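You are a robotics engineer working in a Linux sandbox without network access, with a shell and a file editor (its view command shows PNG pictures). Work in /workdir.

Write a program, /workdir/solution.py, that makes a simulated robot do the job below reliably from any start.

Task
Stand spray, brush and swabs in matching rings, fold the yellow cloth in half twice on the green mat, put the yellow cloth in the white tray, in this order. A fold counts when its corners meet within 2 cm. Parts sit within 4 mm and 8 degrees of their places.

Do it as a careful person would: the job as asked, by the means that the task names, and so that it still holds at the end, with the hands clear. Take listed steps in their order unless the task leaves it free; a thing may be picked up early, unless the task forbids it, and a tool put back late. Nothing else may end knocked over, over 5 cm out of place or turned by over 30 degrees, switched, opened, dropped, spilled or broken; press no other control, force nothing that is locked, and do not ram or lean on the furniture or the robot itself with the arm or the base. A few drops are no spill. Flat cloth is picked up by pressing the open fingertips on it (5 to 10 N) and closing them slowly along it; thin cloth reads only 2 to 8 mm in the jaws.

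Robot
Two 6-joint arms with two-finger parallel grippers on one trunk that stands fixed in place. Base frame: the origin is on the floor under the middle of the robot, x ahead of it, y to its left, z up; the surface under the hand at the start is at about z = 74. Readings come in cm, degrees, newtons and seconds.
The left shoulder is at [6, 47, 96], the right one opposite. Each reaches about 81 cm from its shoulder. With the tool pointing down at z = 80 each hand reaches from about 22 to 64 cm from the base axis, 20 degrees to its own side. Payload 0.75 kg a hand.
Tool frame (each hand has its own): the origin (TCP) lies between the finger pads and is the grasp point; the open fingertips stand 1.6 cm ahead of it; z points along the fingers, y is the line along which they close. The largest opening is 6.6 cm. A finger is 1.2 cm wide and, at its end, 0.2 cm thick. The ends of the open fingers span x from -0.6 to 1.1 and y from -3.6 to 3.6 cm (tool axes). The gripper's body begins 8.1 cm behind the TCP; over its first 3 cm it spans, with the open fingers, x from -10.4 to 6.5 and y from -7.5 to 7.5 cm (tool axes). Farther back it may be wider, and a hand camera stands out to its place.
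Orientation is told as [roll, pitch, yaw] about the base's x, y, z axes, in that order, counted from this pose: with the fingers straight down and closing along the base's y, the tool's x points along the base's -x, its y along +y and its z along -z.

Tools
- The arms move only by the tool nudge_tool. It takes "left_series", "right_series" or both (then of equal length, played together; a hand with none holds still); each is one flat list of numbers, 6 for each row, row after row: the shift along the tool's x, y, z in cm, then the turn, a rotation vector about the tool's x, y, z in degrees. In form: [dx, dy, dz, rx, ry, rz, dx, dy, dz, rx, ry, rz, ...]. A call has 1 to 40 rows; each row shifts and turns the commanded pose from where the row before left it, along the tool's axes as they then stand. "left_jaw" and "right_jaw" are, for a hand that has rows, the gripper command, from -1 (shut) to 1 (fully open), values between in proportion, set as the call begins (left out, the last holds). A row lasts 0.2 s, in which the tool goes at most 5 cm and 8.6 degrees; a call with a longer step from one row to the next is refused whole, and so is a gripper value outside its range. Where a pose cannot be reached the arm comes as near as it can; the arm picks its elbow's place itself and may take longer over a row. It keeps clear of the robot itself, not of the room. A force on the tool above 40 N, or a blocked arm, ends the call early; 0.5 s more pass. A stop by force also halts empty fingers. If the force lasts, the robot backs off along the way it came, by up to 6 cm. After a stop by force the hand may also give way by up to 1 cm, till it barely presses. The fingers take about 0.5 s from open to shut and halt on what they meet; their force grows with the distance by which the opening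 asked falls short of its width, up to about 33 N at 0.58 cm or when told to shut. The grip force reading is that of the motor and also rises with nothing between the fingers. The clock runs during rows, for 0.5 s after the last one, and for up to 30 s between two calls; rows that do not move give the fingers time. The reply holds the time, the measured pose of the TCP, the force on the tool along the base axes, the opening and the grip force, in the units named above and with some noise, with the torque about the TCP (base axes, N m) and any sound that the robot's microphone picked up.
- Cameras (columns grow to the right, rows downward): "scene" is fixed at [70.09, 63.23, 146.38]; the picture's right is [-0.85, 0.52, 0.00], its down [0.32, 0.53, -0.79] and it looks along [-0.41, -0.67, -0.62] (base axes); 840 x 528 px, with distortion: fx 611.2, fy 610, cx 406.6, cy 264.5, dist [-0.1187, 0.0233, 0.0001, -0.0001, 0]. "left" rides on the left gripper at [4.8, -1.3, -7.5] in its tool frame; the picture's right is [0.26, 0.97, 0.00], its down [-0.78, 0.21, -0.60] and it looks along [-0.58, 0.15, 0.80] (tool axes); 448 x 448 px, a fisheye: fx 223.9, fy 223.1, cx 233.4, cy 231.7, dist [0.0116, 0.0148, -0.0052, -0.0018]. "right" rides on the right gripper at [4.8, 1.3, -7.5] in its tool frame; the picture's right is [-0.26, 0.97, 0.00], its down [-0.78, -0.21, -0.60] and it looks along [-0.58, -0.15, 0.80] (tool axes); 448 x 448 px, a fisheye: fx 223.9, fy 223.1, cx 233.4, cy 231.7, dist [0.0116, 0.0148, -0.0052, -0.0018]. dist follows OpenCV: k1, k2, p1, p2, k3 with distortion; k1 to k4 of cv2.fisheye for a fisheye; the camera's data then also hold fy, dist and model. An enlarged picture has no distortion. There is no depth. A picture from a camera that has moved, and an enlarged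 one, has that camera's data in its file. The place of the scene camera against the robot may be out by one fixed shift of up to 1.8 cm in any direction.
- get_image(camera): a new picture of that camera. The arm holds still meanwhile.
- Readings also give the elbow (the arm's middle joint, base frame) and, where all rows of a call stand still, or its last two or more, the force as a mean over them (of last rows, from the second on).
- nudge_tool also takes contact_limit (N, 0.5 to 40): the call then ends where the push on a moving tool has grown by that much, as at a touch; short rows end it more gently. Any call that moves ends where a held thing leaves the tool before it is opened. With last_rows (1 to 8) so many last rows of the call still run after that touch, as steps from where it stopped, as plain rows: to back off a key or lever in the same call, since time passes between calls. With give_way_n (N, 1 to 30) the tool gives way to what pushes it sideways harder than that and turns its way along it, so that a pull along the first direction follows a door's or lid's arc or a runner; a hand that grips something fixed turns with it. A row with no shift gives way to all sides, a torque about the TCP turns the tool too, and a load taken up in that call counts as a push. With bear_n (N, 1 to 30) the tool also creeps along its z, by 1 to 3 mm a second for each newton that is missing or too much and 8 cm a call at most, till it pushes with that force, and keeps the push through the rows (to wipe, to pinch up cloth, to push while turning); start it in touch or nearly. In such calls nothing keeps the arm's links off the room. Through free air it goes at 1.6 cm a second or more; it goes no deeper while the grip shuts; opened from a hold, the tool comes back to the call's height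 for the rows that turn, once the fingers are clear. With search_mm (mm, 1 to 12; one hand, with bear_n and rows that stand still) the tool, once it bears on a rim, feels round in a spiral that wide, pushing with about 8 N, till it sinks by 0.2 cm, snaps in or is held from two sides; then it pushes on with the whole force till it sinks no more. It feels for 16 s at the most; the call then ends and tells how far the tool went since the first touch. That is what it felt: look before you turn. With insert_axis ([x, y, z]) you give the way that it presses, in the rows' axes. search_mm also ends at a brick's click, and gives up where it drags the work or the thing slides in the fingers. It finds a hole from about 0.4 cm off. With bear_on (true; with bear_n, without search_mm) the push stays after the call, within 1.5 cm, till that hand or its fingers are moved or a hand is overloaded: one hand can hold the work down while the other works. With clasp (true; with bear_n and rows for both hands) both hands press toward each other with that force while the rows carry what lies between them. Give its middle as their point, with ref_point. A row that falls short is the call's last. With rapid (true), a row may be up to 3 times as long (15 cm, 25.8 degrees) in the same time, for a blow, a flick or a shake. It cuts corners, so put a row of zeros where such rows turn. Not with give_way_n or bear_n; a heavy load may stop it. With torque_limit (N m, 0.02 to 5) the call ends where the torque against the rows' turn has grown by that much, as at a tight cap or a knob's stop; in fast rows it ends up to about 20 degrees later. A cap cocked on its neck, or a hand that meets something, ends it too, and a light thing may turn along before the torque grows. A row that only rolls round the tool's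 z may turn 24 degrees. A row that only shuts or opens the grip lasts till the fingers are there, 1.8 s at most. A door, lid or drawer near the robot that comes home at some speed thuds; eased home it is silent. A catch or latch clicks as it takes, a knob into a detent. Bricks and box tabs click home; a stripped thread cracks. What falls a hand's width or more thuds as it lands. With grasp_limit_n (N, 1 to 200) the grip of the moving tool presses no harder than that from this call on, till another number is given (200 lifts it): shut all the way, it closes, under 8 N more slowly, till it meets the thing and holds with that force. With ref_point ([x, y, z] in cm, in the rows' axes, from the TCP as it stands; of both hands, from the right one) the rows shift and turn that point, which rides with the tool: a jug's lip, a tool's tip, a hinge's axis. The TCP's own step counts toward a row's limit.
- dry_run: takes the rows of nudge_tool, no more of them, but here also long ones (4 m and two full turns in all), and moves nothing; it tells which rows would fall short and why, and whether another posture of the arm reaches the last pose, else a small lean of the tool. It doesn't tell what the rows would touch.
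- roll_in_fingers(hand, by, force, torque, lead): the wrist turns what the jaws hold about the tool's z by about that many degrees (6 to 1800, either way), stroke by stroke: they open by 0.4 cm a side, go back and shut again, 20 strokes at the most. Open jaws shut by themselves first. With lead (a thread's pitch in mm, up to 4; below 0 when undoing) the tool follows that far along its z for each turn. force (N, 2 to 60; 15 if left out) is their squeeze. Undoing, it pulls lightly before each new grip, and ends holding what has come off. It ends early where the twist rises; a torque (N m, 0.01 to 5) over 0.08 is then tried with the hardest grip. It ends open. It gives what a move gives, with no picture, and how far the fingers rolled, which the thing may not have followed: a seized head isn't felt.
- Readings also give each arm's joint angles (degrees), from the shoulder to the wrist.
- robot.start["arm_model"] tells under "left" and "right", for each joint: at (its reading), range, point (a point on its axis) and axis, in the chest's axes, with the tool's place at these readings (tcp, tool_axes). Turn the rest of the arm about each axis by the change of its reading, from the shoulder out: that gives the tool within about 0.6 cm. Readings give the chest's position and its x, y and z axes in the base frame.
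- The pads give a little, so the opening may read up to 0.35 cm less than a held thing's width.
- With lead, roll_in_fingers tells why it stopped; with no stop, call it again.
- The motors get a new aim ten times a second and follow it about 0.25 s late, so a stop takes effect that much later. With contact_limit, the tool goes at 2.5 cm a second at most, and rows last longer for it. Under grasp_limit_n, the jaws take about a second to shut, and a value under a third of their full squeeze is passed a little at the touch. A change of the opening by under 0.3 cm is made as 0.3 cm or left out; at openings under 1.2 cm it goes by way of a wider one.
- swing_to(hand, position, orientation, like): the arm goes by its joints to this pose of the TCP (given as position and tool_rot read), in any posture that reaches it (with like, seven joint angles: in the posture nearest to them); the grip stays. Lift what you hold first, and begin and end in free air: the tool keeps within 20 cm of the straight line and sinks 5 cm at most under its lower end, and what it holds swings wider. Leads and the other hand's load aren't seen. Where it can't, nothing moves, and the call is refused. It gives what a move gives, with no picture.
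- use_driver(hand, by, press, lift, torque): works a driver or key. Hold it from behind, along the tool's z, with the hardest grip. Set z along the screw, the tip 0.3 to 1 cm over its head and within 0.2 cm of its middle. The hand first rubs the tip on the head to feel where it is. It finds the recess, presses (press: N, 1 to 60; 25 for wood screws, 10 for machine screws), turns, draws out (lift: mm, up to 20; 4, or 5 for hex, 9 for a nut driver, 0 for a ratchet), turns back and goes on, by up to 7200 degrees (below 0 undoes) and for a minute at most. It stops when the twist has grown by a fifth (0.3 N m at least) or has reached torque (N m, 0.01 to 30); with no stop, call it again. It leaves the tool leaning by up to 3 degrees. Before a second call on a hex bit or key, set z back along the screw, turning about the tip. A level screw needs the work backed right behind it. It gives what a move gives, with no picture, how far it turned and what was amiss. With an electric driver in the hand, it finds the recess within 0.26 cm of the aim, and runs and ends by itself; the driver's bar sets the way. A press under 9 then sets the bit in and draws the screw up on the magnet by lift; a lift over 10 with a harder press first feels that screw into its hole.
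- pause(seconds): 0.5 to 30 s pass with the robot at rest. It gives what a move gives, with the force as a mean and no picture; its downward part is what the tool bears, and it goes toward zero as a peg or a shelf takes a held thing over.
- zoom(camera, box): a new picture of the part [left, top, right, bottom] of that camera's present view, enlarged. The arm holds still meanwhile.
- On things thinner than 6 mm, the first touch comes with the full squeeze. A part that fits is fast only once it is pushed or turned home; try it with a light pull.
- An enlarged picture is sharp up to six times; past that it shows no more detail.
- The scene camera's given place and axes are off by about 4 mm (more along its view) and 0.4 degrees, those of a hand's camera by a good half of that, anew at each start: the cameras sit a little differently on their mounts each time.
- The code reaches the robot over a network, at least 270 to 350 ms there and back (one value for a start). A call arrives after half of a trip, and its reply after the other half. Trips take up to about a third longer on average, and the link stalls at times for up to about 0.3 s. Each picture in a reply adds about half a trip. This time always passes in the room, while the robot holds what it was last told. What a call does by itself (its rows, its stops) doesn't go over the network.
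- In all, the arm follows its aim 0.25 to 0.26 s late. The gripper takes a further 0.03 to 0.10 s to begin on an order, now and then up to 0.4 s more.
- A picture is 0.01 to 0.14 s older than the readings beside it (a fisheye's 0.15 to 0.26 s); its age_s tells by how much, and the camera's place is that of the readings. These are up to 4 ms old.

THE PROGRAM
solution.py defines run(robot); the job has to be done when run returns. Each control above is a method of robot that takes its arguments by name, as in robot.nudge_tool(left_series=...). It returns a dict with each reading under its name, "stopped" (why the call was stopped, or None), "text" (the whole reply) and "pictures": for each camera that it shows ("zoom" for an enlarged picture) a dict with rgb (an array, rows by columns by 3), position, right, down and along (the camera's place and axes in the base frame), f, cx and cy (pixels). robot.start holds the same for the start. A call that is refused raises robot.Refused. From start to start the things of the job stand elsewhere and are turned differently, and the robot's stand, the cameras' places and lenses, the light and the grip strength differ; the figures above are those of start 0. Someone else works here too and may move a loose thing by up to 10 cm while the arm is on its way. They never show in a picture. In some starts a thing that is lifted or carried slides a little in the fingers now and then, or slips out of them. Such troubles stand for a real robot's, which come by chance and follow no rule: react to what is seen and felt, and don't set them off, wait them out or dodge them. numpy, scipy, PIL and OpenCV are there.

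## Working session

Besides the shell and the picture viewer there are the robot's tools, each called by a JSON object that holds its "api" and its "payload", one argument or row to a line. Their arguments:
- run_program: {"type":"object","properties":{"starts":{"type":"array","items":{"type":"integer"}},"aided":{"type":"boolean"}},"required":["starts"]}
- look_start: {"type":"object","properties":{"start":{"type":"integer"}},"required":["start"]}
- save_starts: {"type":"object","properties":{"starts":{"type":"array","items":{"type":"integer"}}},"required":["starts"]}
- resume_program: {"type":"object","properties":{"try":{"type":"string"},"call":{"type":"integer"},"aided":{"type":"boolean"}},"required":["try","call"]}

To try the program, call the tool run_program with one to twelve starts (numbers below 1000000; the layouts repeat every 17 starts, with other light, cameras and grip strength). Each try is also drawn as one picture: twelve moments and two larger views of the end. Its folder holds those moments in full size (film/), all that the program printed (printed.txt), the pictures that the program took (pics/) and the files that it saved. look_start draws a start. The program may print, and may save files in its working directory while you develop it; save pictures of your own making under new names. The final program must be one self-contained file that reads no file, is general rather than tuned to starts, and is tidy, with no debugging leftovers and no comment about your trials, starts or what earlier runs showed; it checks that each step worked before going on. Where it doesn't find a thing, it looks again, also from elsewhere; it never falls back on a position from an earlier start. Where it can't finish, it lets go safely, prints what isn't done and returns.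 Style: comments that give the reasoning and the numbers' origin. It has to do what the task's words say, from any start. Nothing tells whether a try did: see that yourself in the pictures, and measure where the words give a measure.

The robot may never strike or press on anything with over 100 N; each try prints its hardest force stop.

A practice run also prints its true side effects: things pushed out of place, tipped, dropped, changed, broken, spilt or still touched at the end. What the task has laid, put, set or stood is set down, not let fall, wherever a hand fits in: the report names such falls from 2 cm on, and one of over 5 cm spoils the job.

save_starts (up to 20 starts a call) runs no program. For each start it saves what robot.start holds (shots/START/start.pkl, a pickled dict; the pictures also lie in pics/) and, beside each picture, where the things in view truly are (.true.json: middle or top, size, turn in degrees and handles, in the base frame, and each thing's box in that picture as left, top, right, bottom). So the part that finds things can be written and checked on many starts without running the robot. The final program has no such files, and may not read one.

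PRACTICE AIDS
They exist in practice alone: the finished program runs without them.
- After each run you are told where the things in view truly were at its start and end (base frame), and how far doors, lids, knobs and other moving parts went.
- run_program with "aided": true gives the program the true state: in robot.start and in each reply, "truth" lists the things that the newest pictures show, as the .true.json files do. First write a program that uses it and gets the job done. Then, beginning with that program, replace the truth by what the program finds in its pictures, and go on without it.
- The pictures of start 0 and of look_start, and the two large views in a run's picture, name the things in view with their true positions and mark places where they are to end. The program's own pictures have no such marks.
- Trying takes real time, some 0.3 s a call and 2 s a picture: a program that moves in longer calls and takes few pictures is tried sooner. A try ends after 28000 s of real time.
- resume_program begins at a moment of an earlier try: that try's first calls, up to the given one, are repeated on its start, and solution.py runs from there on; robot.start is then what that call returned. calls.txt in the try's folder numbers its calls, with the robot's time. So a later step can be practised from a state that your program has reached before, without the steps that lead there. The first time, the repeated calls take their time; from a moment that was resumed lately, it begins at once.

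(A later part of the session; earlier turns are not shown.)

{"api": "run_program", "payload": {
  "starts": [100187,100188,100189,100190,100191,100192,100193,100194,100196,100198,100199,100201],
  "aided": true
}}

```text
start 100187: the program ran to its end; ended at 463 s after 259 calls; force stops 0; side effects: none; picture: runs/092_start100187/film.png
truly, at the start (base frame, cm): screen spray middle [61.7, -24.2, 79.6], turned 8.0 degrees; dust brush middle [62.6, -29.8, 78.2], turned 40.0 degrees; swab tube middle [70.8, -25.1, 78.0], turned -26.0 degrees; yellow cloth middle [49.1, 4.6, 74.3], its own corners [[30.7, 19.5, 74.3], [34.2, -12.6, 74.3], [66.4, -9.7, 74.3], [62.9, 22.4, 74.3]], 100% lying open; green mat top [47.3, 8.0, 74.2], turned 90.0 degrees; white tray top [39.1, -25.0, 74.4], turned 90.0 degrees; white tray middle [41.8, -25.0, 75.7], turned -90.0 degrees; battery cell middle [38.8, -43.0, 75.5], turned 90.0 degrees; battery cell middle [34.8, -43.0, 75.5], turned -90.0 degrees; battery cell middle [42.8, -43.0, 75.5], turned 90.0 degrees; battery cell middle [46.8, -43.0, 75.5], turned -90.0 degrees; cell rest middle [44.8, -43.0, 74.5], turned -90.0 degrees; battery cell middle [50.8, -43.0, 75.5], turned -90.0 degrees; battery cell middle [54.8, -43.0, 75.5], turned 90.0 degrees; lower battery shell middle [44.8, -64.0, 74.6], turned -90.0 degrees
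truly, at the end (base frame, cm): screen spray middle [51.9, -18.5, 80.0], turned 79.0 degrees; dust brush middle [51.9, -25.2, 78.6], turned 72.0 degrees; swab tube middle [52.1, -31.2, 78.4], turned 0.0 degrees; yellow cloth middle [39.0, -25.3, 74.9], its own corners [[46.6, -17.3, 74.5], [46.5, -17.4, 75.0], [46.3, -17.3, 74.8], [46.4, -17.4, 74.7]], 26% lying open; green mat top [47.3, 8.0, 74.2], turned 90.0 degrees; white tray top [39.1, -25.0, 74.4], turned 90.0 degrees; white tray middle [41.8, -25.0, 75.7], turned -90.0 degrees; battery cell middle [34.8, -43.0, 75.5], turned -90.0 degrees; battery cell middle [38.8, -43.0, 75.5], turned 90.0 degrees; battery cell middle [42.8, -43.0, 75.5], turned 90.0 degrees; cell rest middle [44.8, -43.0, 74.5], turned -90.0 degrees; battery cell middle [46.8, -43.0, 75.5], turned -90.0 degrees; port board middle [48.8, 58.8, 75.6], turned -90.0 degrees; battery cell middle [50.8, -43.0, 75.5], turned -90.0 degrees; loudspeaker middle [54.7, 58.8, 75.7], turned -90.0 degrees; battery cell middle [54.8, -43.0, 75.5], turned 90.0 degrees
The job is done.

start 100188: the program ran to its end; ended at 436 s after 240 calls; force stops 0; side effects: none; picture: runs/092_start100188/film.png
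truly, at the start (base frame, cm): screen spray middle [67.1, -28.9, 79.6], turned -89.0 degrees; dust brush middle [61.1, -39.8, 78.2], turned 88.0 degrees; swab tube middle [60.5, -25.8, 78.0], turned -92.0 degrees; yellow cloth middle [49.2, 7.8, 74.3], its own corners [[32.6, 24.6, 74.3], [32.7, -7.7, 74.3], [65.0, -8.3, 74.3], [64.9, 24.0, 74.3]], 100% lying open; green mat top [47.3, 8.0, 74.2], turned 90.0 degrees; white tray top [39.1, -25.0, 74.4], turned 90.0 degrees; minus contact middle [35.6, -83.1, 75.5], turned -90.0 degrees; bridge contact middle [42.2, -83.1, 75.5], turned -90.0 degrees; contact rest middle [44.8, -85.5, 74.5], turned -90.0 degrees; lower battery shell middle [44.8, -64.0, 74.6], turned -90.0 degrees; upper battery shell middle [56.3, -64.0, 74.7], turned -90.0 degrees
truly, at the end (base frame, cm): screen spray middle [51.9, -18.6, 80.0], turned -60.0 degrees; dust brush middle [51.9, -25.2, 78.6], turned 121.0 degrees; swab tube middle [52.0, -31.4, 78.4], turned -119.0 degrees; yellow cloth middle [38.2, -24.0, 74.9], its own corners [[46.4, -16.7, 74.5], [46.4, -16.8, 74.8], [45.8, -15.3, 74.6], [46.0, -17.8, 74.7]], 27% lying open; green mat top [47.3, 8.0, 74.2], turned 90.0 degrees; white tray top [39.1, -25.0, 74.4], turned 90.0 degrees; white tray middle [41.8, -25.0, 75.7], turned -90.0 degrees; battery cell middle [34.8, -43.0, 75.5], turned -90.0 degrees; battery cell middle [38.8, -43.0, 75.5], turned 90.0 degrees; battery cell middle [42.8, -43.0, 75.5], turned 90.0 degrees; cell rest middle [44.8, -43.0, 74.5], turned -90.0 degrees; battery cell middle [46.8, -43.0, 75.5], turned -90.0 degrees; port board middle [48.8, 58.8, 75.6], turned -90.0 degrees; battery cell middle [50.8, -43.0, 75.5], turned -90.0 degrees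; loudspeaker middle [54.7, 58.8, 75.7], turned -90.0 degrees; battery cell middle [54.8, -43.0, 75.5], turned 90.0 degrees
The job is done.

start 100189: the program ran to its end; ended at 433 s after 240 calls; force stops 0; side effects: none; picture: runs/092_start100189/film.png
truly, at the start (base frame, cm): screen spray middle [59.1, -27.2, 79.6], turned 175.0 degrees; dust brush middle [71.4, -20.6, 78.2], turned 16.0 degrees; swab tube middle [63.7, -17.4, 78.0], turned 33.0 degrees; yellow cloth middle [46.0, 5.9, 74.3], its own corners [[28.0, 21.3, 74.3], [30.7, -10.9, 74.3], [62.9, -8.9, 74.3], [60.3, 23.3, 74.3]], 100% lying open; green mat top [47.3, 8.0, 74.2], turned 90.0 degrees; white tray top [39.1, -25.0, 74.4], turned 90.0 degrees; battery cell middle [38.8, -43.0, 75.5], turned 90.0 degrees; white tray middle [41.8, -25.0, 75.7], turned -90.0 degrees; battery cell middle [42.8, -43.0, 75.5], turned 90.0 degrees; battery cell middle [34.8, -43.0, 75.5], turned -90.0 degrees; battery cell middle [46.8, -43.0, 75.5], turned -90.0 degrees; cell rest middle [44.8, -43.0, 74.5], turned -90.0 degrees; battery cell middle [50.8, -43.0, 75.5], turned -90.0 degrees; battery cell middle [54.8, -43.0, 75.5], turned 90.0 degrees; lower battery shell middle [44.8, -64.0, 74.6], turned -90.0 degrees; upper battery shell middle [56.3, -64.0, 74.7], turned -90.0 degrees
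truly, at the end (base frame, cm): screen spray middle [52.1, -18.6, 80.0], turned -174.0 degrees; dust brush middle [52.0, -25.2, 78.6], turned 36.0 degrees; swab tube middle [52.0, -31.5, 78.4], turned 32.0 degrees; yellow cloth middle [38.6, -24.0, 74.9], its own corners [[46.5, -16.5, 74.5], [46.5, -17.1, 74.9], [46.1, -15.5, 75.0], [45.9, -16.2, 74.6]], 26% lying open; green mat top [47.3, 8.0, 74.2], turned 90.0 degrees; white tray top [39.1, -25.0, 74.4], turned 90.0 degrees; white tray middle [41.8, -25.0, 75.7], turned -90.0 degrees; battery cell middle [34.8, -43.0, 75.5], turned -90.0 degrees; battery cell middle [38.8, -43.0, 75.5], turned 90.0 degrees; battery cell middle [42.8, -43.0, 75.5], turned 90.0 degrees; cell rest middle [44.8, -43.0, 74.5], turned -90.0 degrees; battery cell middle [46.8, -43.0, 75.5], turned -90.0 degrees; port board middle [48.8, 58.8, 75.6], turned -90.0 degrees; battery cell middle [50.8, -43.0, 75.5], turned -90.0 degrees; loudspeaker middle [54.7, 58.8, 75.7], turned -90.0 degrees; battery cell middle [54.8, -43.0, 75.5], turned 90.0 degrees
The job is done.

start 100190: the program ran to its end; ended at 420 s after 238 calls; force stops 0; side effects: none; picture: runs/092_start100190/film.png
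truly, at the start (base frame, cm): screen spray middle [60.0, -22.8, 79.6], turned 149.0 degrees; dust brush middle [60.8, -35.2, 78.2], turned -93.0 degrees; swab tube middle [68.4, -33.7, 78.0], turned -13.0 degrees; yellow cloth middle [45.0, 10.9, 74.3], its own corners [[26.7, 25.9, 74.3], [30.1, -6.2, 74.3], [62.2, -3.5, 74.3], [58.8, 28.6, 74.3]], 100% lying open; green mat top [47.3, 8.0, 74.2], turned 90.0 degrees; white tray top [39.1, -25.0, 74.4], turned 90.0 degrees; battery cell middle [38.8, -43.0, 75.5], turned 90.0 degrees; battery cell middle [42.8, -43.0, 75.5], turned 90.0 degrees; battery cell middle [34.8, -43.0, 75.5], turned -90.0 degrees; battery cell middle [46.8, -43.0, 75.5], turned -90.0 degrees; cell rest middle [44.8, -43.0, 74.5], turned -90.0 degrees; battery cell middle [50.8, -43.0, 75.5], turned -90.0 degrees; white tray middle [41.8, -25.0, 75.7], turned -90.0 degrees; battery cell middle [54.8, -43.0, 75.5], turned 90.0 degrees; lower battery shell middle [44.8, -64.0, 74.6], turned -90.0 degrees; upper battery shell middle [56.3, -64.0, 74.7], turned -90.0 degrees
truly, at the end (base frame, cm): screen spray middle [52.0, -18.7, 80.0], turned 156.0 degrees; dust brush middle [51.9, -25.2, 78.6], turned -60.0 degrees; swab tube middle [51.9, -31.4, 78.4], turned 13.0 degrees; yellow cloth middle [38.7, -25.4, 74.9], its own corners [[46.2, -17.4, 74.5], [46.1, -17.5, 75.0], [45.9, -17.2, 74.9], [45.8, -17.1, 74.6]], 26% lying open; green mat top [47.3, 8.0, 74.2], turned 90.0 degrees; white tray top [39.1, -25.0, 74.4], turned 90.0 degrees; white tray middle [41.8, -25.0, 75.7], turned -90.0 degrees; battery cell middle [34.8, -43.0, 75.5], turned -90.0 degrees; battery cell middle [38.8, -43.0, 75.5], turned 90.0 degrees; battery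 cell middle [42.8, -43.0, 75.5], turned 90.0 degrees; cell rest middle [44.8, -43.0, 74.5], turned -90.0 degrees; battery cell middle [46.8, -43.0, 75.5], turned -90.0 degrees; port board middle [48.8, 58.8, 75.6], turned -90.0 degrees; battery cell middle [50.8, -43.0, 75.5], turned -90.0 degrees; loudspeaker middle [54.7, 58.8, 75.7], turned -90.0 degrees; battery cell middle [54.8, -43.0, 75.5], turned 90.0 degrees
The job is done.

start 100191: the program ran to its end; ended at 527 s after 298 calls; force stops 0; side effects: none; picture: runs/092_start100191/film.png
truly, at the start (base frame, cm): screen spray middle [68.1, -14.7, 79.6], turned 152.0 degrees; dust brush middle [72.3, -28.3, 78.2], turned -13.0 degrees; swab tube middle [62.2, -30.9, 78.0], turned -96.0 degrees; yellow cloth middle [45.4, 7.4, 74.3], its own corners [[27.6, 23.0, 74.3], [29.9, -9.2, 74.3], [62.2, -7.6, 74.3], [59.8, 24.7, 74.3]], 100% lying open; green mat top [47.3, 8.0, 74.2], turned 90.0 degrees; white tray top [39.1, -25.0, 74.4], turned 90.0 degrees; battery cell middle [42.8, -43.0, 75.5], turned 90.0 degrees; battery cell middle [38.8, -43.0, 75.5], turned 90.0 degrees; battery cell middle [46.8, -43.0, 75.5], turned -90.0 degrees; battery cell middle [34.8, -43.0, 75.5], turned -90.0 degrees; cell rest middle [44.8, -43.0, 74.5], turned -90.0 degrees; white tray middle [41.8, -25.0, 75.7], turned -90.0 degrees; battery cell middle [50.8, -43.0, 75.5], turned -90.0 degrees; battery cell middle [54.8, -43.0, 75.5], turned 90.0 degrees; lower battery shell middle [44.8, -64.0, 74.6], turned -90.0 degrees; upper battery shell middle [56.3, -64.0, 74.7], turned -90.0 degrees
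truly, at the end (base frame, cm): screen spray middle [52.1, -18.7, 80.0], turned 137.0 degrees; dust brush middle [52.1, -25.2, 78.6], turned -8.0 degrees; swab tube middle [52.0, -31.5, 78.4], turned -69.0 degrees; yellow cloth middle [38.8, -25.1, 74.9], its own corners [[47.0, -18.0, 74.5], [47.0, -17.8, 75.0], [47.1, -17.7, 74.8], [46.4, -17.7, 74.6]], 26% lying open; green mat top [47.3, 8.0, 74.2], turned 90.0 degrees; white tray top [39.1, -25.0, 74.4], turned 90.0 degrees; white tray middle [41.8, -25.0, 75.7], turned -90.0 degrees; battery cell middle [34.8, -43.0, 75.5], turned -90.0 degrees; battery cell middle [38.8, -43.0, 75.5], turned 90.0 degrees; battery cell middle [42.8, -43.0, 75.5], turned 90.0 degrees; cell rest middle [44.8, -43.0, 74.5], turned -90.0 degrees; battery cell middle [46.8, -43.0, 75.5], turned -90.0 degrees; port board middle [48.8, 58.8, 75.6], turned -90.0 degrees; battery cell middle [50.8, -43.0, 75.5], turned -90.0 degrees; loudspeaker middle [54.7, 58.8, 75.7], turned -90.0 degrees; battery cell middle [54.8, -43.0, 75.5], turned 90.0 degrees
The job is done.

start 100192: the program ran to its end; ended at 417 s after 250 calls; force stops 0; side effects: none; picture: runs/092_start100192/film.png
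truly, at the start (base frame, cm): screen spray middle [59.4, -21.9, 79.6], turned -11.0 degrees; dust brush middle [61.1, -36.8, 78.2], turned 155.0 degrees; swab tube middle [58.9, -27.8, 78.0], turned -26.0 degrees; yellow cloth middle [45.3, 7.2, 74.3], its own corners [[26.5, 21.6, 74.3], [31.0, -10.4, 74.3], [63.0, -6.6, 74.3], [58.5, 25.4, 74.3]], 100% lying open; green mat top [47.3, 8.0, 74.2], turned 90.0 degrees; white tray top [39.1, -25.0, 74.4], turned 90.0 degrees; battery cell middle [38.8, -43.0, 75.5], turned 90.0 degrees; battery cell middle [34.8, -43.0, 75.5], turned -90.0 degrees; battery cell middle [42.8, -43.0, 75.5], turned 90.0 degrees; white tray middle [41.8, -25.0, 75.7], turned -90.0 degrees; battery cell middle [46.8, -43.0, 75.5], turned -90.0 degrees; cell rest middle [44.8, -43.0, 74.5], turned -90.0 degrees; battery cell middle [50.8, -43.0, 75.5], turned -90.0 degrees; battery cell middle [54.8, -43.0, 75.5], turned 90.0 degrees; lower battery shell middle [44.8, -64.0, 74.6], turned -90.0 degrees; upper battery shell middle [56.3, -64.0, 74.7], turned -90.0 degrees
truly, at the end (base frame, cm): screen spray middle [51.8, -18.6, 80.0], turned 58.0 degrees; dust brush middle [52.0, -25.3, 78.6], turned -175.0 degrees; swab tube middle [52.0, -31.4, 78.4], turned -45.0 degrees; yellow cloth middle [36.5, 15.5, 74.8], its own corners [[43.7, 23.3, 74.3], [43.6, 23.7, 74.6], [44.4, 22.6, 74.6], [43.0, 24.5, 74.4]], 27% lying open; green mat top [47.3, 8.0, 74.2], turned 90.0 degrees; white tray top [39.1, -25.0, 74.4], turned 90.0 degrees; white tray middle [41.8, -25.0, 75.7], turned -90.0 degrees; battery cell middle [34.8, -43.0, 75.5], turned -90.0 degrees; battery cell middle [38.8, -43.0, 75.5], turned 90.0 degrees; battery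 cell middle [42.8, -43.0, 75.5], turned 90.0 degrees; cell rest middle [44.8, -43.0, 74.5], turned -90.0 degrees; battery cell middle [46.8, -43.0, 75.5], turned -90.0 degrees; port board middle [48.8, 58.8, 75.6], turned -90.0 degrees; battery cell middle [50.8, -43.0, 75.5], turned -90.0 degrees; loudspeaker middle [54.7, 58.8, 75.7], turned -90.0 degrees; battery cell middle [54.8, -43.0, 75.5], turned 90.0 degrees
Stopped: the corners of the second fold don't meet. Not done: fold it in half again; put it in the tray.

start 100193: the program ran to its end; ended at 440 s after 239 calls; force stops 0; side effects: none; picture: runs/092_start100193/film.png
truly, at the start (base frame, cm): screen spray middle [67.5, -30.7, 79.6], turned 66.0 degrees; dust brush middle [62.2, -31.6, 78.2], turned 88.0 degrees; swab tube middle [62.9, -17.7, 78.0], turned 175.0 degrees; yellow cloth middle [49.0, 7.6, 74.3], its own corners [[30.0, 21.7, 74.3], [34.9, -10.2, 74.3], [66.9, -6.0, 74.3], [62.0, 26.0, 74.3]], 100% lying open; green mat top [47.3, 8.0, 74.2], turned 90.0 degrees; white tray top [39.1, -25.0, 74.4], turned 90.0 degrees; battery cell middle [38.8, -43.0, 75.5], turned 90.0 degrees; battery cell middle [42.8, -43.0, 75.5], turned 90.0 degrees; battery cell middle [34.8, -43.0, 75.5], turned -90.0 degrees; battery cell middle [46.8, -43.0, 75.5], turned -90.0 degrees; white tray middle [41.8, -25.0, 75.7], turned -90.0 degrees; cell rest middle [44.8, -43.0, 74.5], turned -90.0 degrees; battery cell middle [50.8, -43.0, 75.5], turned -90.0 degrees; battery cell middle [54.8, -43.0, 75.5], turned 90.0 degrees; lower battery shell middle [44.8, -64.0, 74.6], turned -90.0 degrees; upper battery shell middle [56.3, -64.0, 74.7], turned -90.0 degrees
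truly, at the end (base frame, cm): screen spray middle [51.9, -18.6, 80.0], turned 95.0 degrees; dust brush middle [52.0, -25.3, 78.6], turned 117.0 degrees; swab tube middle [52.0, -31.4, 78.4], turned -176.0 degrees; yellow cloth middle [39.5, -24.7, 74.8], its own corners [[48.0, -17.5, 74.5], [48.1, -17.8, 74.9], [47.7, -17.5, 74.8], [47.1, -17.5, 74.7]], 26% lying open; green mat top [47.3, 8.0, 74.2], turned 90.0 degrees; white tray top [39.1, -25.0, 74.4], turned 90.0 degrees; white tray middle [41.8, -25.0, 75.7], turned -90.0 degrees; battery cell middle [34.8, -43.0, 75.5], turned -90.0 degrees; battery cell middle [38.8, -43.0, 75.5], turned 90.0 degrees; battery cell middle [42.8, -43.0, 75.5], turned 90.0 degrees; cell rest middle [44.8, -43.0, 74.5], turned -90.0 degrees; battery cell middle [46.8, -43.0, 75.5], turned -90.0 degrees; port board middle [48.8, 58.8, 75.6], turned -90.0 degrees; battery cell middle [50.8, -43.0, 75.5], turned -90.0 degrees; loudspeaker middle [54.7, 58.8, 75.7], turned -90.0 degrees; battery cell middle [54.8, -43.0, 75.5], turned 90.0 degrees
The job is done.

start 100194: the program ran to its end; ended at 496 s after 298 calls; force stops 0; side effects: none; picture: runs/092_start100194/film.png
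truly, at the start (base frame, cm): screen spray middle [66.5, -18.6, 79.6], turned 165.0 degrees; dust brush middle [65.7, -30.4, 78.2], turned -76.0 degrees; swab tube middle [60.9, -41.2, 78.0], turned 7.0 degrees; yellow cloth middle [45.7, 5.7, 74.3], its own corners [[27.6, 21.0, 74.3], [30.5, -11.2, 74.3], [62.7, -9.0, 74.3], [59.8, 23.2, 74.3]], 100% lying open; green mat top [47.3, 8.0, 74.2], turned 90.0 degrees; white tray top [39.1, -25.0, 74.4], turned 90.0 degrees; battery cell middle [42.8, -43.0, 75.5], turned 90.0 degrees; battery cell middle [38.8, -43.0, 75.5], turned 90.0 degrees; battery cell middle [46.8, -43.0, 75.5], turned -90.0 degrees; battery cell middle [34.8, -43.0, 75.5], turned -90.0 degrees; cell rest middle [44.8, -43.0, 74.5], turned -90.0 degrees; battery cell middle [50.8, -43.0, 75.5], turned -90.0 degrees; battery cell middle [54.8, -43.0, 75.5], turned 90.0 degrees; white tray middle [41.8, -25.0, 75.7], turned -90.0 degrees; lower battery shell middle [44.8, -64.0, 74.6], turned -90.0 degrees; upper battery shell middle [56.3, -64.0, 74.7], turned -90.0 degrees
truly, at the end (base frame, cm): screen spray middle [51.9, -18.5, 80.0], turned 169.0 degrees; dust brush middle [51.9, -25.1, 78.6], turned -46.0 degrees; swab tube middle [51.8, -31.4, 78.4], turned 39.0 degrees; yellow cloth middle [38.6, -25.2, 74.9], its own corners [[46.5, -17.5, 74.5], [46.4, -17.4, 74.9], [46.1, -17.2, 74.8], [45.7, -17.3, 74.7]], 26% lying open; green mat top [47.3, 8.0, 74.2], turned 90.0 degrees; white tray top [39.1, -25.0, 74.4], turned 90.0 degrees; white tray middle [41.8, -25.0, 75.7], turned -90.0 degrees; battery cell middle [34.8, -43.0, 75.5], turned -90.0 degrees; battery cell middle [38.8, -43.0, 75.5], turned 90.0 degrees; battery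 cell middle [42.8, -43.0, 75.5], turned 90.0 degrees; cell rest middle [44.8, -43.0, 74.5], turned -90.0 degrees; battery cell middle [46.8, -43.0, 75.5], turned -90.0 degrees; port board middle [48.8, 58.8, 75.6], turned -90.0 degrees; battery cell middle [50.8, -43.0, 75.5], turned -90.0 degrees; loudspeaker middle [54.7, 58.8, 75.7], turned -90.0 degrees; battery cell middle [54.8, -43.0, 75.5], turned 90.0 degrees
The job is done.

start 100196: the program ran to its end; ended at 431 s after 240 calls; force stops 0; side effects: none; picture: runs/092_start100196/film.png
truly, at the start (base frame, cm): screen spray middle [65.6, -42.1, 79.6], turned 99.0 degrees; dust brush middle [62.4, -29.7, 78.2], turned -149.0 degrees; swab tube middle [59.4, -42.3, 78.0], turned 51.0 degrees; yellow cloth middle [46.4, 0.3, 74.3], its own corners [[29.2, 16.6, 74.3], [30.3, -15.7, 74.3], [62.6, -15.3, 74.3], [61.5, 17.0, 74.3]], 100% lying open; green mat top [47.3, -2.0, 74.2], turned 90.0 degrees; white tray top [39.1, -35.0, 74.4], turned 90.0 degrees; white tray middle [41.8, -35.0, 75.7], turned -90.0 degrees; battery cell middle [34.8, -53.0, 75.5], turned -90.0 degrees; battery cell middle [38.8, -53.0, 75.5], turned 90.0 degrees; battery cell middle [42.8, -53.0, 75.5], turned 90.0 degrees; battery cell middle [46.8, -53.0, 75.5], turned -90.0 degrees; cell rest middle [44.8, -53.0, 74.5], turned -90.0 degrees; battery cell middle [50.8, -53.0, 75.5], turned -90.0 degrees; battery cell middle [54.8, -53.0, 75.5], turned 90.0 degrees; lower battery shell middle [44.8, -74.0, 74.6], turned -90.0 degrees
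truly, at the end (base frame, cm): screen spray middle [52.0, -28.5, 80.0], turned 130.0 degrees; dust brush middle [52.0, -35.2, 78.6], turned -176.0 degrees; swab tube middle [52.0, -41.5, 78.4], turned 88.0 degrees; yellow cloth middle [38.3, -34.3, 74.8], its own corners [[45.4, -25.9, 74.5], [45.4, -26.3, 75.0], [44.8, -25.1, 75.4], [44.8, -26.0, 74.7]], 27% lying open; green mat top [47.3, -2.0, 74.2], turned 90.0 degrees; white tray top [39.1, -35.0, 74.4], turned 90.0 degrees; white tray middle [41.8, -35.0, 75.7], turned -90.0 degrees; battery cell middle [34.8, -53.0, 75.5], turned -90.0 degrees; battery cell middle [38.8, -53.0, 75.5], turned 90.0 degrees; battery cell middle [42.8, -53.0, 75.5], turned 90.0 degrees; cell rest middle [44.8, -53.0, 74.5], turned -90.0 degrees; battery cell middle [46.8, -53.0, 75.5], turned -90.0 degrees; port board middle [48.8, 48.8, 75.6], turned -90.0 degrees; battery cell middle [50.8, -53.0, 75.5], turned -90.0 degrees; loudspeaker middle [54.7, 48.8, 75.7], turned -90.0 degrees; battery cell middle [54.8, -53.0, 75.5], turned 90.0 degrees
The job is done.

start 100198: the program ran to its end; ended at 460 s after 276 calls; force stops 0; side effects: none; picture: runs/092_start100198/film.png
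truly, at the start (base frame, cm): screen spray middle [61.4, -45.0, 79.6], turned 40.0 degrees; dust brush middle [69.0, -16.5, 78.2], turned 88.0 degrees; swab tube middle [67.9, -31.0, 78.0], turned -88.0 degrees; yellow cloth middle [46.0, 7.0, 74.3], its own corners [[27.6, 22.0, 74.3], [31.1, -10.2, 74.3], [63.3, -7.4, 74.3], [59.8, 24.8, 74.3]], 100% lying open; green mat top [47.3, 8.0, 74.2], turned 90.0 degrees; white tray top [39.1, -25.0, 74.4], turned 90.0 degrees; battery cell middle [38.8, -43.0, 75.5], turned 90.0 degrees; battery cell middle [42.8, -43.0, 75.5], turned 90.0 degrees; battery cell middle [34.8, -43.0, 75.5], turned -90.0 degrees; white tray middle [41.8, -25.0, 75.7], turned -90.0 degrees; battery cell middle [46.8, -43.0, 75.5], turned -90.0 degrees; cell rest middle [44.8, -43.0, 74.5], turned -90.0 degrees; battery cell middle [50.8, -43.0, 75.5], turned -90.0 degrees; battery cell middle [54.8, -43.0, 75.5], turned 90.0 degrees; lower battery shell middle [44.8, -64.0, 74.6], turned -90.0 degrees
truly, at the end (base frame, cm): screen spray middle [52.0, -18.5, 80.0], turned 70.0 degrees; dust brush middle [52.0, -25.1, 78.6], turned 113.0 degrees; swab tube middle [52.0, -31.3, 78.4], turned -58.0 degrees; yellow cloth middle [38.3, -25.4, 74.9], its own corners [[45.8, -17.0, 74.5], [45.3, -17.5, 75.0], [45.3, -17.1, 74.8], [44.8, -16.7, 74.7]], 26% lying open; green mat top [47.3, 8.0, 74.2], turned 90.0 degrees; white tray top [39.1, -25.0, 74.4], turned 90.0 degrees; white tray middle [41.8, -25.0, 75.7], turned -90.0 degrees; battery cell middle [34.8, -43.0, 75.5], turned -90.0 degrees; battery cell middle [38.8, -43.0, 75.5], turned 90.0 degrees; battery cell middle [42.8, -43.0, 75.5], turned 90.0 degrees; port board middle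 [48.8, 58.8, 75.6], turned -90.0 degrees; cell rest middle [44.8, -43.0, 74.5], turned -90.0 degrees; battery cell middle [46.8, -43.0, 75.5], turned -90.0 degrees; battery cell middle [50.8, -43.0, 75.5], turned -90.0 degrees; loudspeaker middle [54.7, 58.8, 75.7], turned -90.0 degrees; battery cell middle [54.8, -43.0, 75.5], turned 90.0 degrees
The job is done.

start 100199: the program ran to its end; ended at 440 s after 244 calls; force stops 0; side effects: none; picture: runs/092_start100199/film.png
truly, at the start (base frame, cm): screen spray middle [67.2, -24.4, 79.6], turned -13.0 degrees; dust brush middle [61.3, -25.4, 78.2], turned -84.0 degrees; swab tube middle [62.6, -31.8, 78.0], turned 173.0 degrees; yellow cloth middle [46.0, 10.0, 74.3], its own corners [[29.6, 26.9, 74.3], [29.3, -5.4, 74.3], [61.6, -6.2, 74.3], [61.8, 26.1, 74.3]], 100% lying open; green mat top [47.3, 8.0, 74.2], turned 90.0 degrees; white tray top [39.1, -25.0, 74.4], turned 90.0 degrees; minus contact middle [35.6, -83.1, 75.5], turned -90.0 degrees; bridge contact middle [42.2, -83.1, 75.5], turned -90.0 degrees; contact rest middle [44.8, -85.5, 74.5], turned -90.0 degrees; white tray middle [41.8, -25.0, 75.7], turned -90.0 degrees; lower battery shell middle [44.8, -64.0, 74.6], turned -90.0 degrees; upper battery shell middle [56.3, -64.0, 74.7], turned -90.0 degrees
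truly, at the end (base frame, cm): screen spray middle [51.8, -18.6, 80.0], turned 21.0 degrees; dust brush middle [51.9, -25.1, 78.6], turned -44.0 degrees; swab tube middle [51.9, -31.3, 78.4], turned -161.0 degrees; yellow cloth middle [38.4, -25.2, 74.9], its own corners [[46.4, -17.3, 74.5], [46.4, -17.8, 74.8], [45.7, -16.4, 74.6], [45.8, -18.6, 74.7]], 27% lying open; green mat top [47.3, 8.0, 74.2], turned 90.0 degrees; white tray top [39.1, -25.0, 74.4], turned 90.0 degrees; white tray middle [41.8, -25.0, 75.7], turned -90.0 degrees; battery cell middle [34.8, -43.0, 75.5], turned -90.0 degrees; battery cell middle [38.8, -43.0, 75.5], turned 90.0 degrees; battery cell middle [42.8, -43.0, 75.5], turned 90.0 degrees; cell rest middle [44.8, -43.0, 74.5], turned -90.0 degrees; battery cell middle [46.8, -43.0, 75.5], turned -90.0 degrees; port board middle [48.8, 58.8, 75.6], turned -90.0 degrees; battery cell middle [50.8, -43.0, 75.5], turned -90.0 degrees; loudspeaker middle [54.7, 58.8, 75.7], turned -90.0 degrees; battery cell middle [54.8, -43.0, 75.5], turned 90.0 degrees
The job is done.

start 100201: the program ran to its end; ended at 424 s after 239 calls; force stops 0; side effects: none; picture: runs/092_start100201/film.png
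truly, at the start (base frame, cm): screen spray middle [63.0, -22.0, 79.6], turned 85.0 degrees; dust brush middle [58.3, -20.8, 78.2], turned 3.0 degrees; swab tube middle [67.3, -28.1, 78.0], turned 127.0 degrees; yellow cloth middle [45.0, 7.6, 74.3], its own corners [[26.8, 22.7, 74.3], [30.0, -9.4, 74.3], [62.2, -6.9, 74.3], [58.9, 25.3, 74.3]], 100% lying open; green mat top [47.3, 8.0, 74.2], turned 90.0 degrees; white tray top [39.1, -25.0, 74.4], turned 90.0 degrees; battery cell middle [38.8, -43.0, 75.5], turned 90.0 degrees; battery cell middle [34.8, -43.0, 75.5], turned -90.0 degrees; battery cell middle [42.8, -43.0, 75.5], turned 90.0 degrees; white tray middle [41.8, -25.0, 75.7], turned -90.0 degrees; battery cell middle [46.8, -43.0, 75.5], turned -90.0 degrees; cell rest middle [44.8, -43.0, 74.5], turned -90.0 degrees; battery cell middle [50.8, -43.0, 75.5], turned -90.0 degrees; battery cell middle [54.8, -43.0, 75.5], turned 90.0 degrees; lower battery shell middle [44.8, -64.0, 74.6], turned -90.0 degrees
truly, at the end (base frame, cm): screen spray middle [52.0, -18.6, 80.0], turned 128.0 degrees; dust brush middle [52.0, -25.3, 78.6], turned -49.0 degrees; swab tube middle [51.9, -31.4, 78.4], turned 149.0 degrees; yellow cloth middle [39.0, -24.8, 74.9], its own corners [[46.9, -17.1, 74.5], [47.0, -17.3, 74.9], [46.7, -17.0, 74.8], [46.4, -17.2, 74.7]], 27% lying open; green mat top [47.3, 8.0, 74.2], turned 90.0 degrees; white tray top [39.1, -25.0, 74.4], turned 90.0 degrees; white tray middle [41.8, -25.0, 75.7], turned -90.0 degrees; battery cell middle [34.8, -43.0, 75.5], turned -90.0 degrees; battery cell middle [38.8, -43.0, 75.5], turned 90.0 degrees; battery cell middle [42.8, -43.0, 75.5], turned 90.0 degrees; cell rest middle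 [44.8, -43.0, 74.5], turned -90.0 degrees; battery cell middle [46.8, -43.0, 75.5], turned -90.0 degrees; port board middle [48.8, 58.8, 75.6], turned -90.0 degrees; battery cell middle [50.8, -43.0, 75.5], turned -90.0 degrees; loudspeaker middle [54.7, 58.8, 75.7], turned -90.0 degrees; battery cell middle [54.8, -43.0, 75.5], turned 90.0 degrees
The job is done.
```

```bash
cd /workdir; cat > dev/s20.sh <<'E'
#!/bin/bash
for r in "$@"; do for d in runs/${r}_start*; do echo -n "${d#runs/???_start} S$(grep -c STANDS $d/out.txt) D$(grep -c DRAG1 $d/out.txt) E$(grep -c ENTER $d/out.txt) "; grep " lips " $d/out.txt | head -2 | sed 's/.*lips [a-z]* \[\([^]]*\)\].*/\1/' | tr '\n' '|' | tr -s ' '; grep "lips right" $d/out.txt | tail -1 | sed 's/.*right//' | tr -d '\n'; grep " TOP a" $d/out.txt | tail -1 | cut -d' ' -f4- | sed 's/c0.*//;s/z \[.*\]//' ; done; done
E
chmod +x dev/s20.sh; dev/s20.sh 092
```

```text
100187 S0 D1 E3 -0.6 -2.6|-0.7 -2.6| [-0.1 -0.4] [ 0.1  0.1 -0.4 -0.5]a [-0.1  0.  -0.1] b [-0.2 -0.3 -0.1]  max 0.5 
100188 S0 D1 E3 -0.8 -2.8|-0.8 -2.4| [-1.  -0.4] [ 0.1  0.4 -0.7 -1.1]a [-1.1  1.4 -0.1] b [-0.4 -0.6 -0. ]  max 2.5 
100189 S0 D1 E3 -0.9 -2.6|-0.8 -2.4| [-0.1 -0.2] [ 0.1  0.1 -1.  -1. ]a [ 0.3  1.  -0.6] b [-0.6 -0.4  0. ]  max 1.7 
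100190 S0 D1 E3 -0.8 -2.6|-0.8 -2.6| [ 0.2 -0.2] [ 0.1  0.2 -1.1 -1.1]a [ 0.3  0.2 -0.1] b [-0.4 -0.3 -0.1]  max 0.6 
100191 S1 D4 E3 -0.7 -3. |-0.7 -2.5| [0.4 0.3] [ 0.2  0.1 -5.3 -5.8]a [0.3 0.3 0.2] b [-0.6  0.1  0. ]  max 0.7 
100192 S2 D4 E3 -0.8 -2.5|-0.8 -2.7| [ 0.6 -0.2] [ 0.5  0.2 -3.4 -4. ]a [ 1.3 -0.8  0.4] b [-0.6  0.6 -0.1]  max 2.4 
100193 S0 D1 E3 -0.8 -2.8|-0.8 -2.7| [ 0.  -0.2] [ 0.1  0.2 -0.9 -0.9]a [-0.  -0.  -0.3] b [-0.9 -0.3  0.1]  max 1.1 
100194 S1 D4 E3 -0.8 -2.9|-0.7 -2.4| [ 0.4 -0.2] [ 0.2  0.2 -0.5 -0.5]a [0.2 0.3 0.1] b [-0.8 -0.4 -0.1]  max 0.8 
100196 S0 D1 E3 -0.7 -2.7|-0.6 -1.9| [-0.1 -0.3] [ 0.1  0.2 -0.6 -0.8]a [-0.1  0.8 -0.4] b [-0.6 -0.6  0. ]  max 1.4 
100198 S1 D3 E3 -0.9 -2.6|-0.9 -2.7| [0.3 0. ] [ 0.1  0.2 -1.6 -2.2]a [ 0.3 -0.1 -0.5] b [-1.  -0.5 -0.5]  max 1.1 
100199 S0 D1 E3 -0.8 -2.7|-0.8 -1.9| [-1.4 -0.2] [ 0.1  0.4 -1.  -1.5]a [-1.3  0.9 -0.5] b [-0.6 -0.7  0. ]  max 2.2 
100201 S0 D1 E3 -0.9 -2.6|-0.8 -2.6| [ 0.2 -0.3] [ 0.1  0.1 -0.7 -0.7]a [-0.1  0.1 -0.2] b [-0.5 -0.2  0.1]  max 0.6 
```

```bash
cd /workdir; wc -l src/*.py; cat src/b.sh src/c.sh src/mk.sh; cat dev/s20.sh
```

```text
   187 src/a_base.py
   261 src/b_rig.py
   110 src/c_mat.py
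   340 src/d_solids.py
    61 src/dbg.py
   189 src/e_bench.py
   375 src/f_items.py
   310 src/g_cloth.py
   402 src/h_fold.py
   191 src/x_all.py
    22 src/x_drop.py
    29 src/x_even.py
    23 src/x_look.py
    29 src/x_nip.py
    21 src/x_nip2.py
    35 src/x_shear.py
    20 src/x_sq.py
   156 src/x_swing.py
    19 src/x_tilt.py
    29 src/x_tmp.py
    16 src/x_undo.py
    13 src/z_cloth.py
    12 src/z_items.py
    31 src/z_main.py
  2881 total
#!/bin/bash
cd /workdir/src; ./mk.sh b_rig.py c_mat.py d_solids.py e_bench.py f_items.py g_cloth.py h_fold.py z_main.py; python3 -c "import ast;ast.parse(open('/workdir/solution.py').read());print('ok')"; python3 -m pyflakes ../solution.py 2>&1 | head
#!/bin/bash
cd /workdir/src; ./mk.sh b_rig.py c_mat.py d_solids.py e_bench.py f_items.py g_cloth.py h_fold.py z_cloth.py
#!/bin/bash
cd /workdir/src; cat a_base.py dbg.py "$@" > ../solution.py; python3 -m py_compile ../solution.py && date
#!/bin/bash
for r in "$@"; do for d in runs/${r}_start*; do echo -n "${d#runs/???_start} S$(grep -c STANDS $d/out.txt) D$(grep -c DRAG1 $d/out.txt) E$(grep -c ENTER $d/out.txt) "; grep " lips " $d/out.txt | head -2 | sed 's/.*lips [a-z]* \[\([^]]*\)\].*/\1/' | tr '\n' '|' | tr -s ' '; grep "lips right" $d/out.txt | tail -1 | sed 's/.*right//' | tr -d '\n'; grep " TOP a" $d/out.txt | tail -1 | cut -d' ' -f4- | sed 's/c0.*//;s/z \[.*\]//' ; done; done
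```

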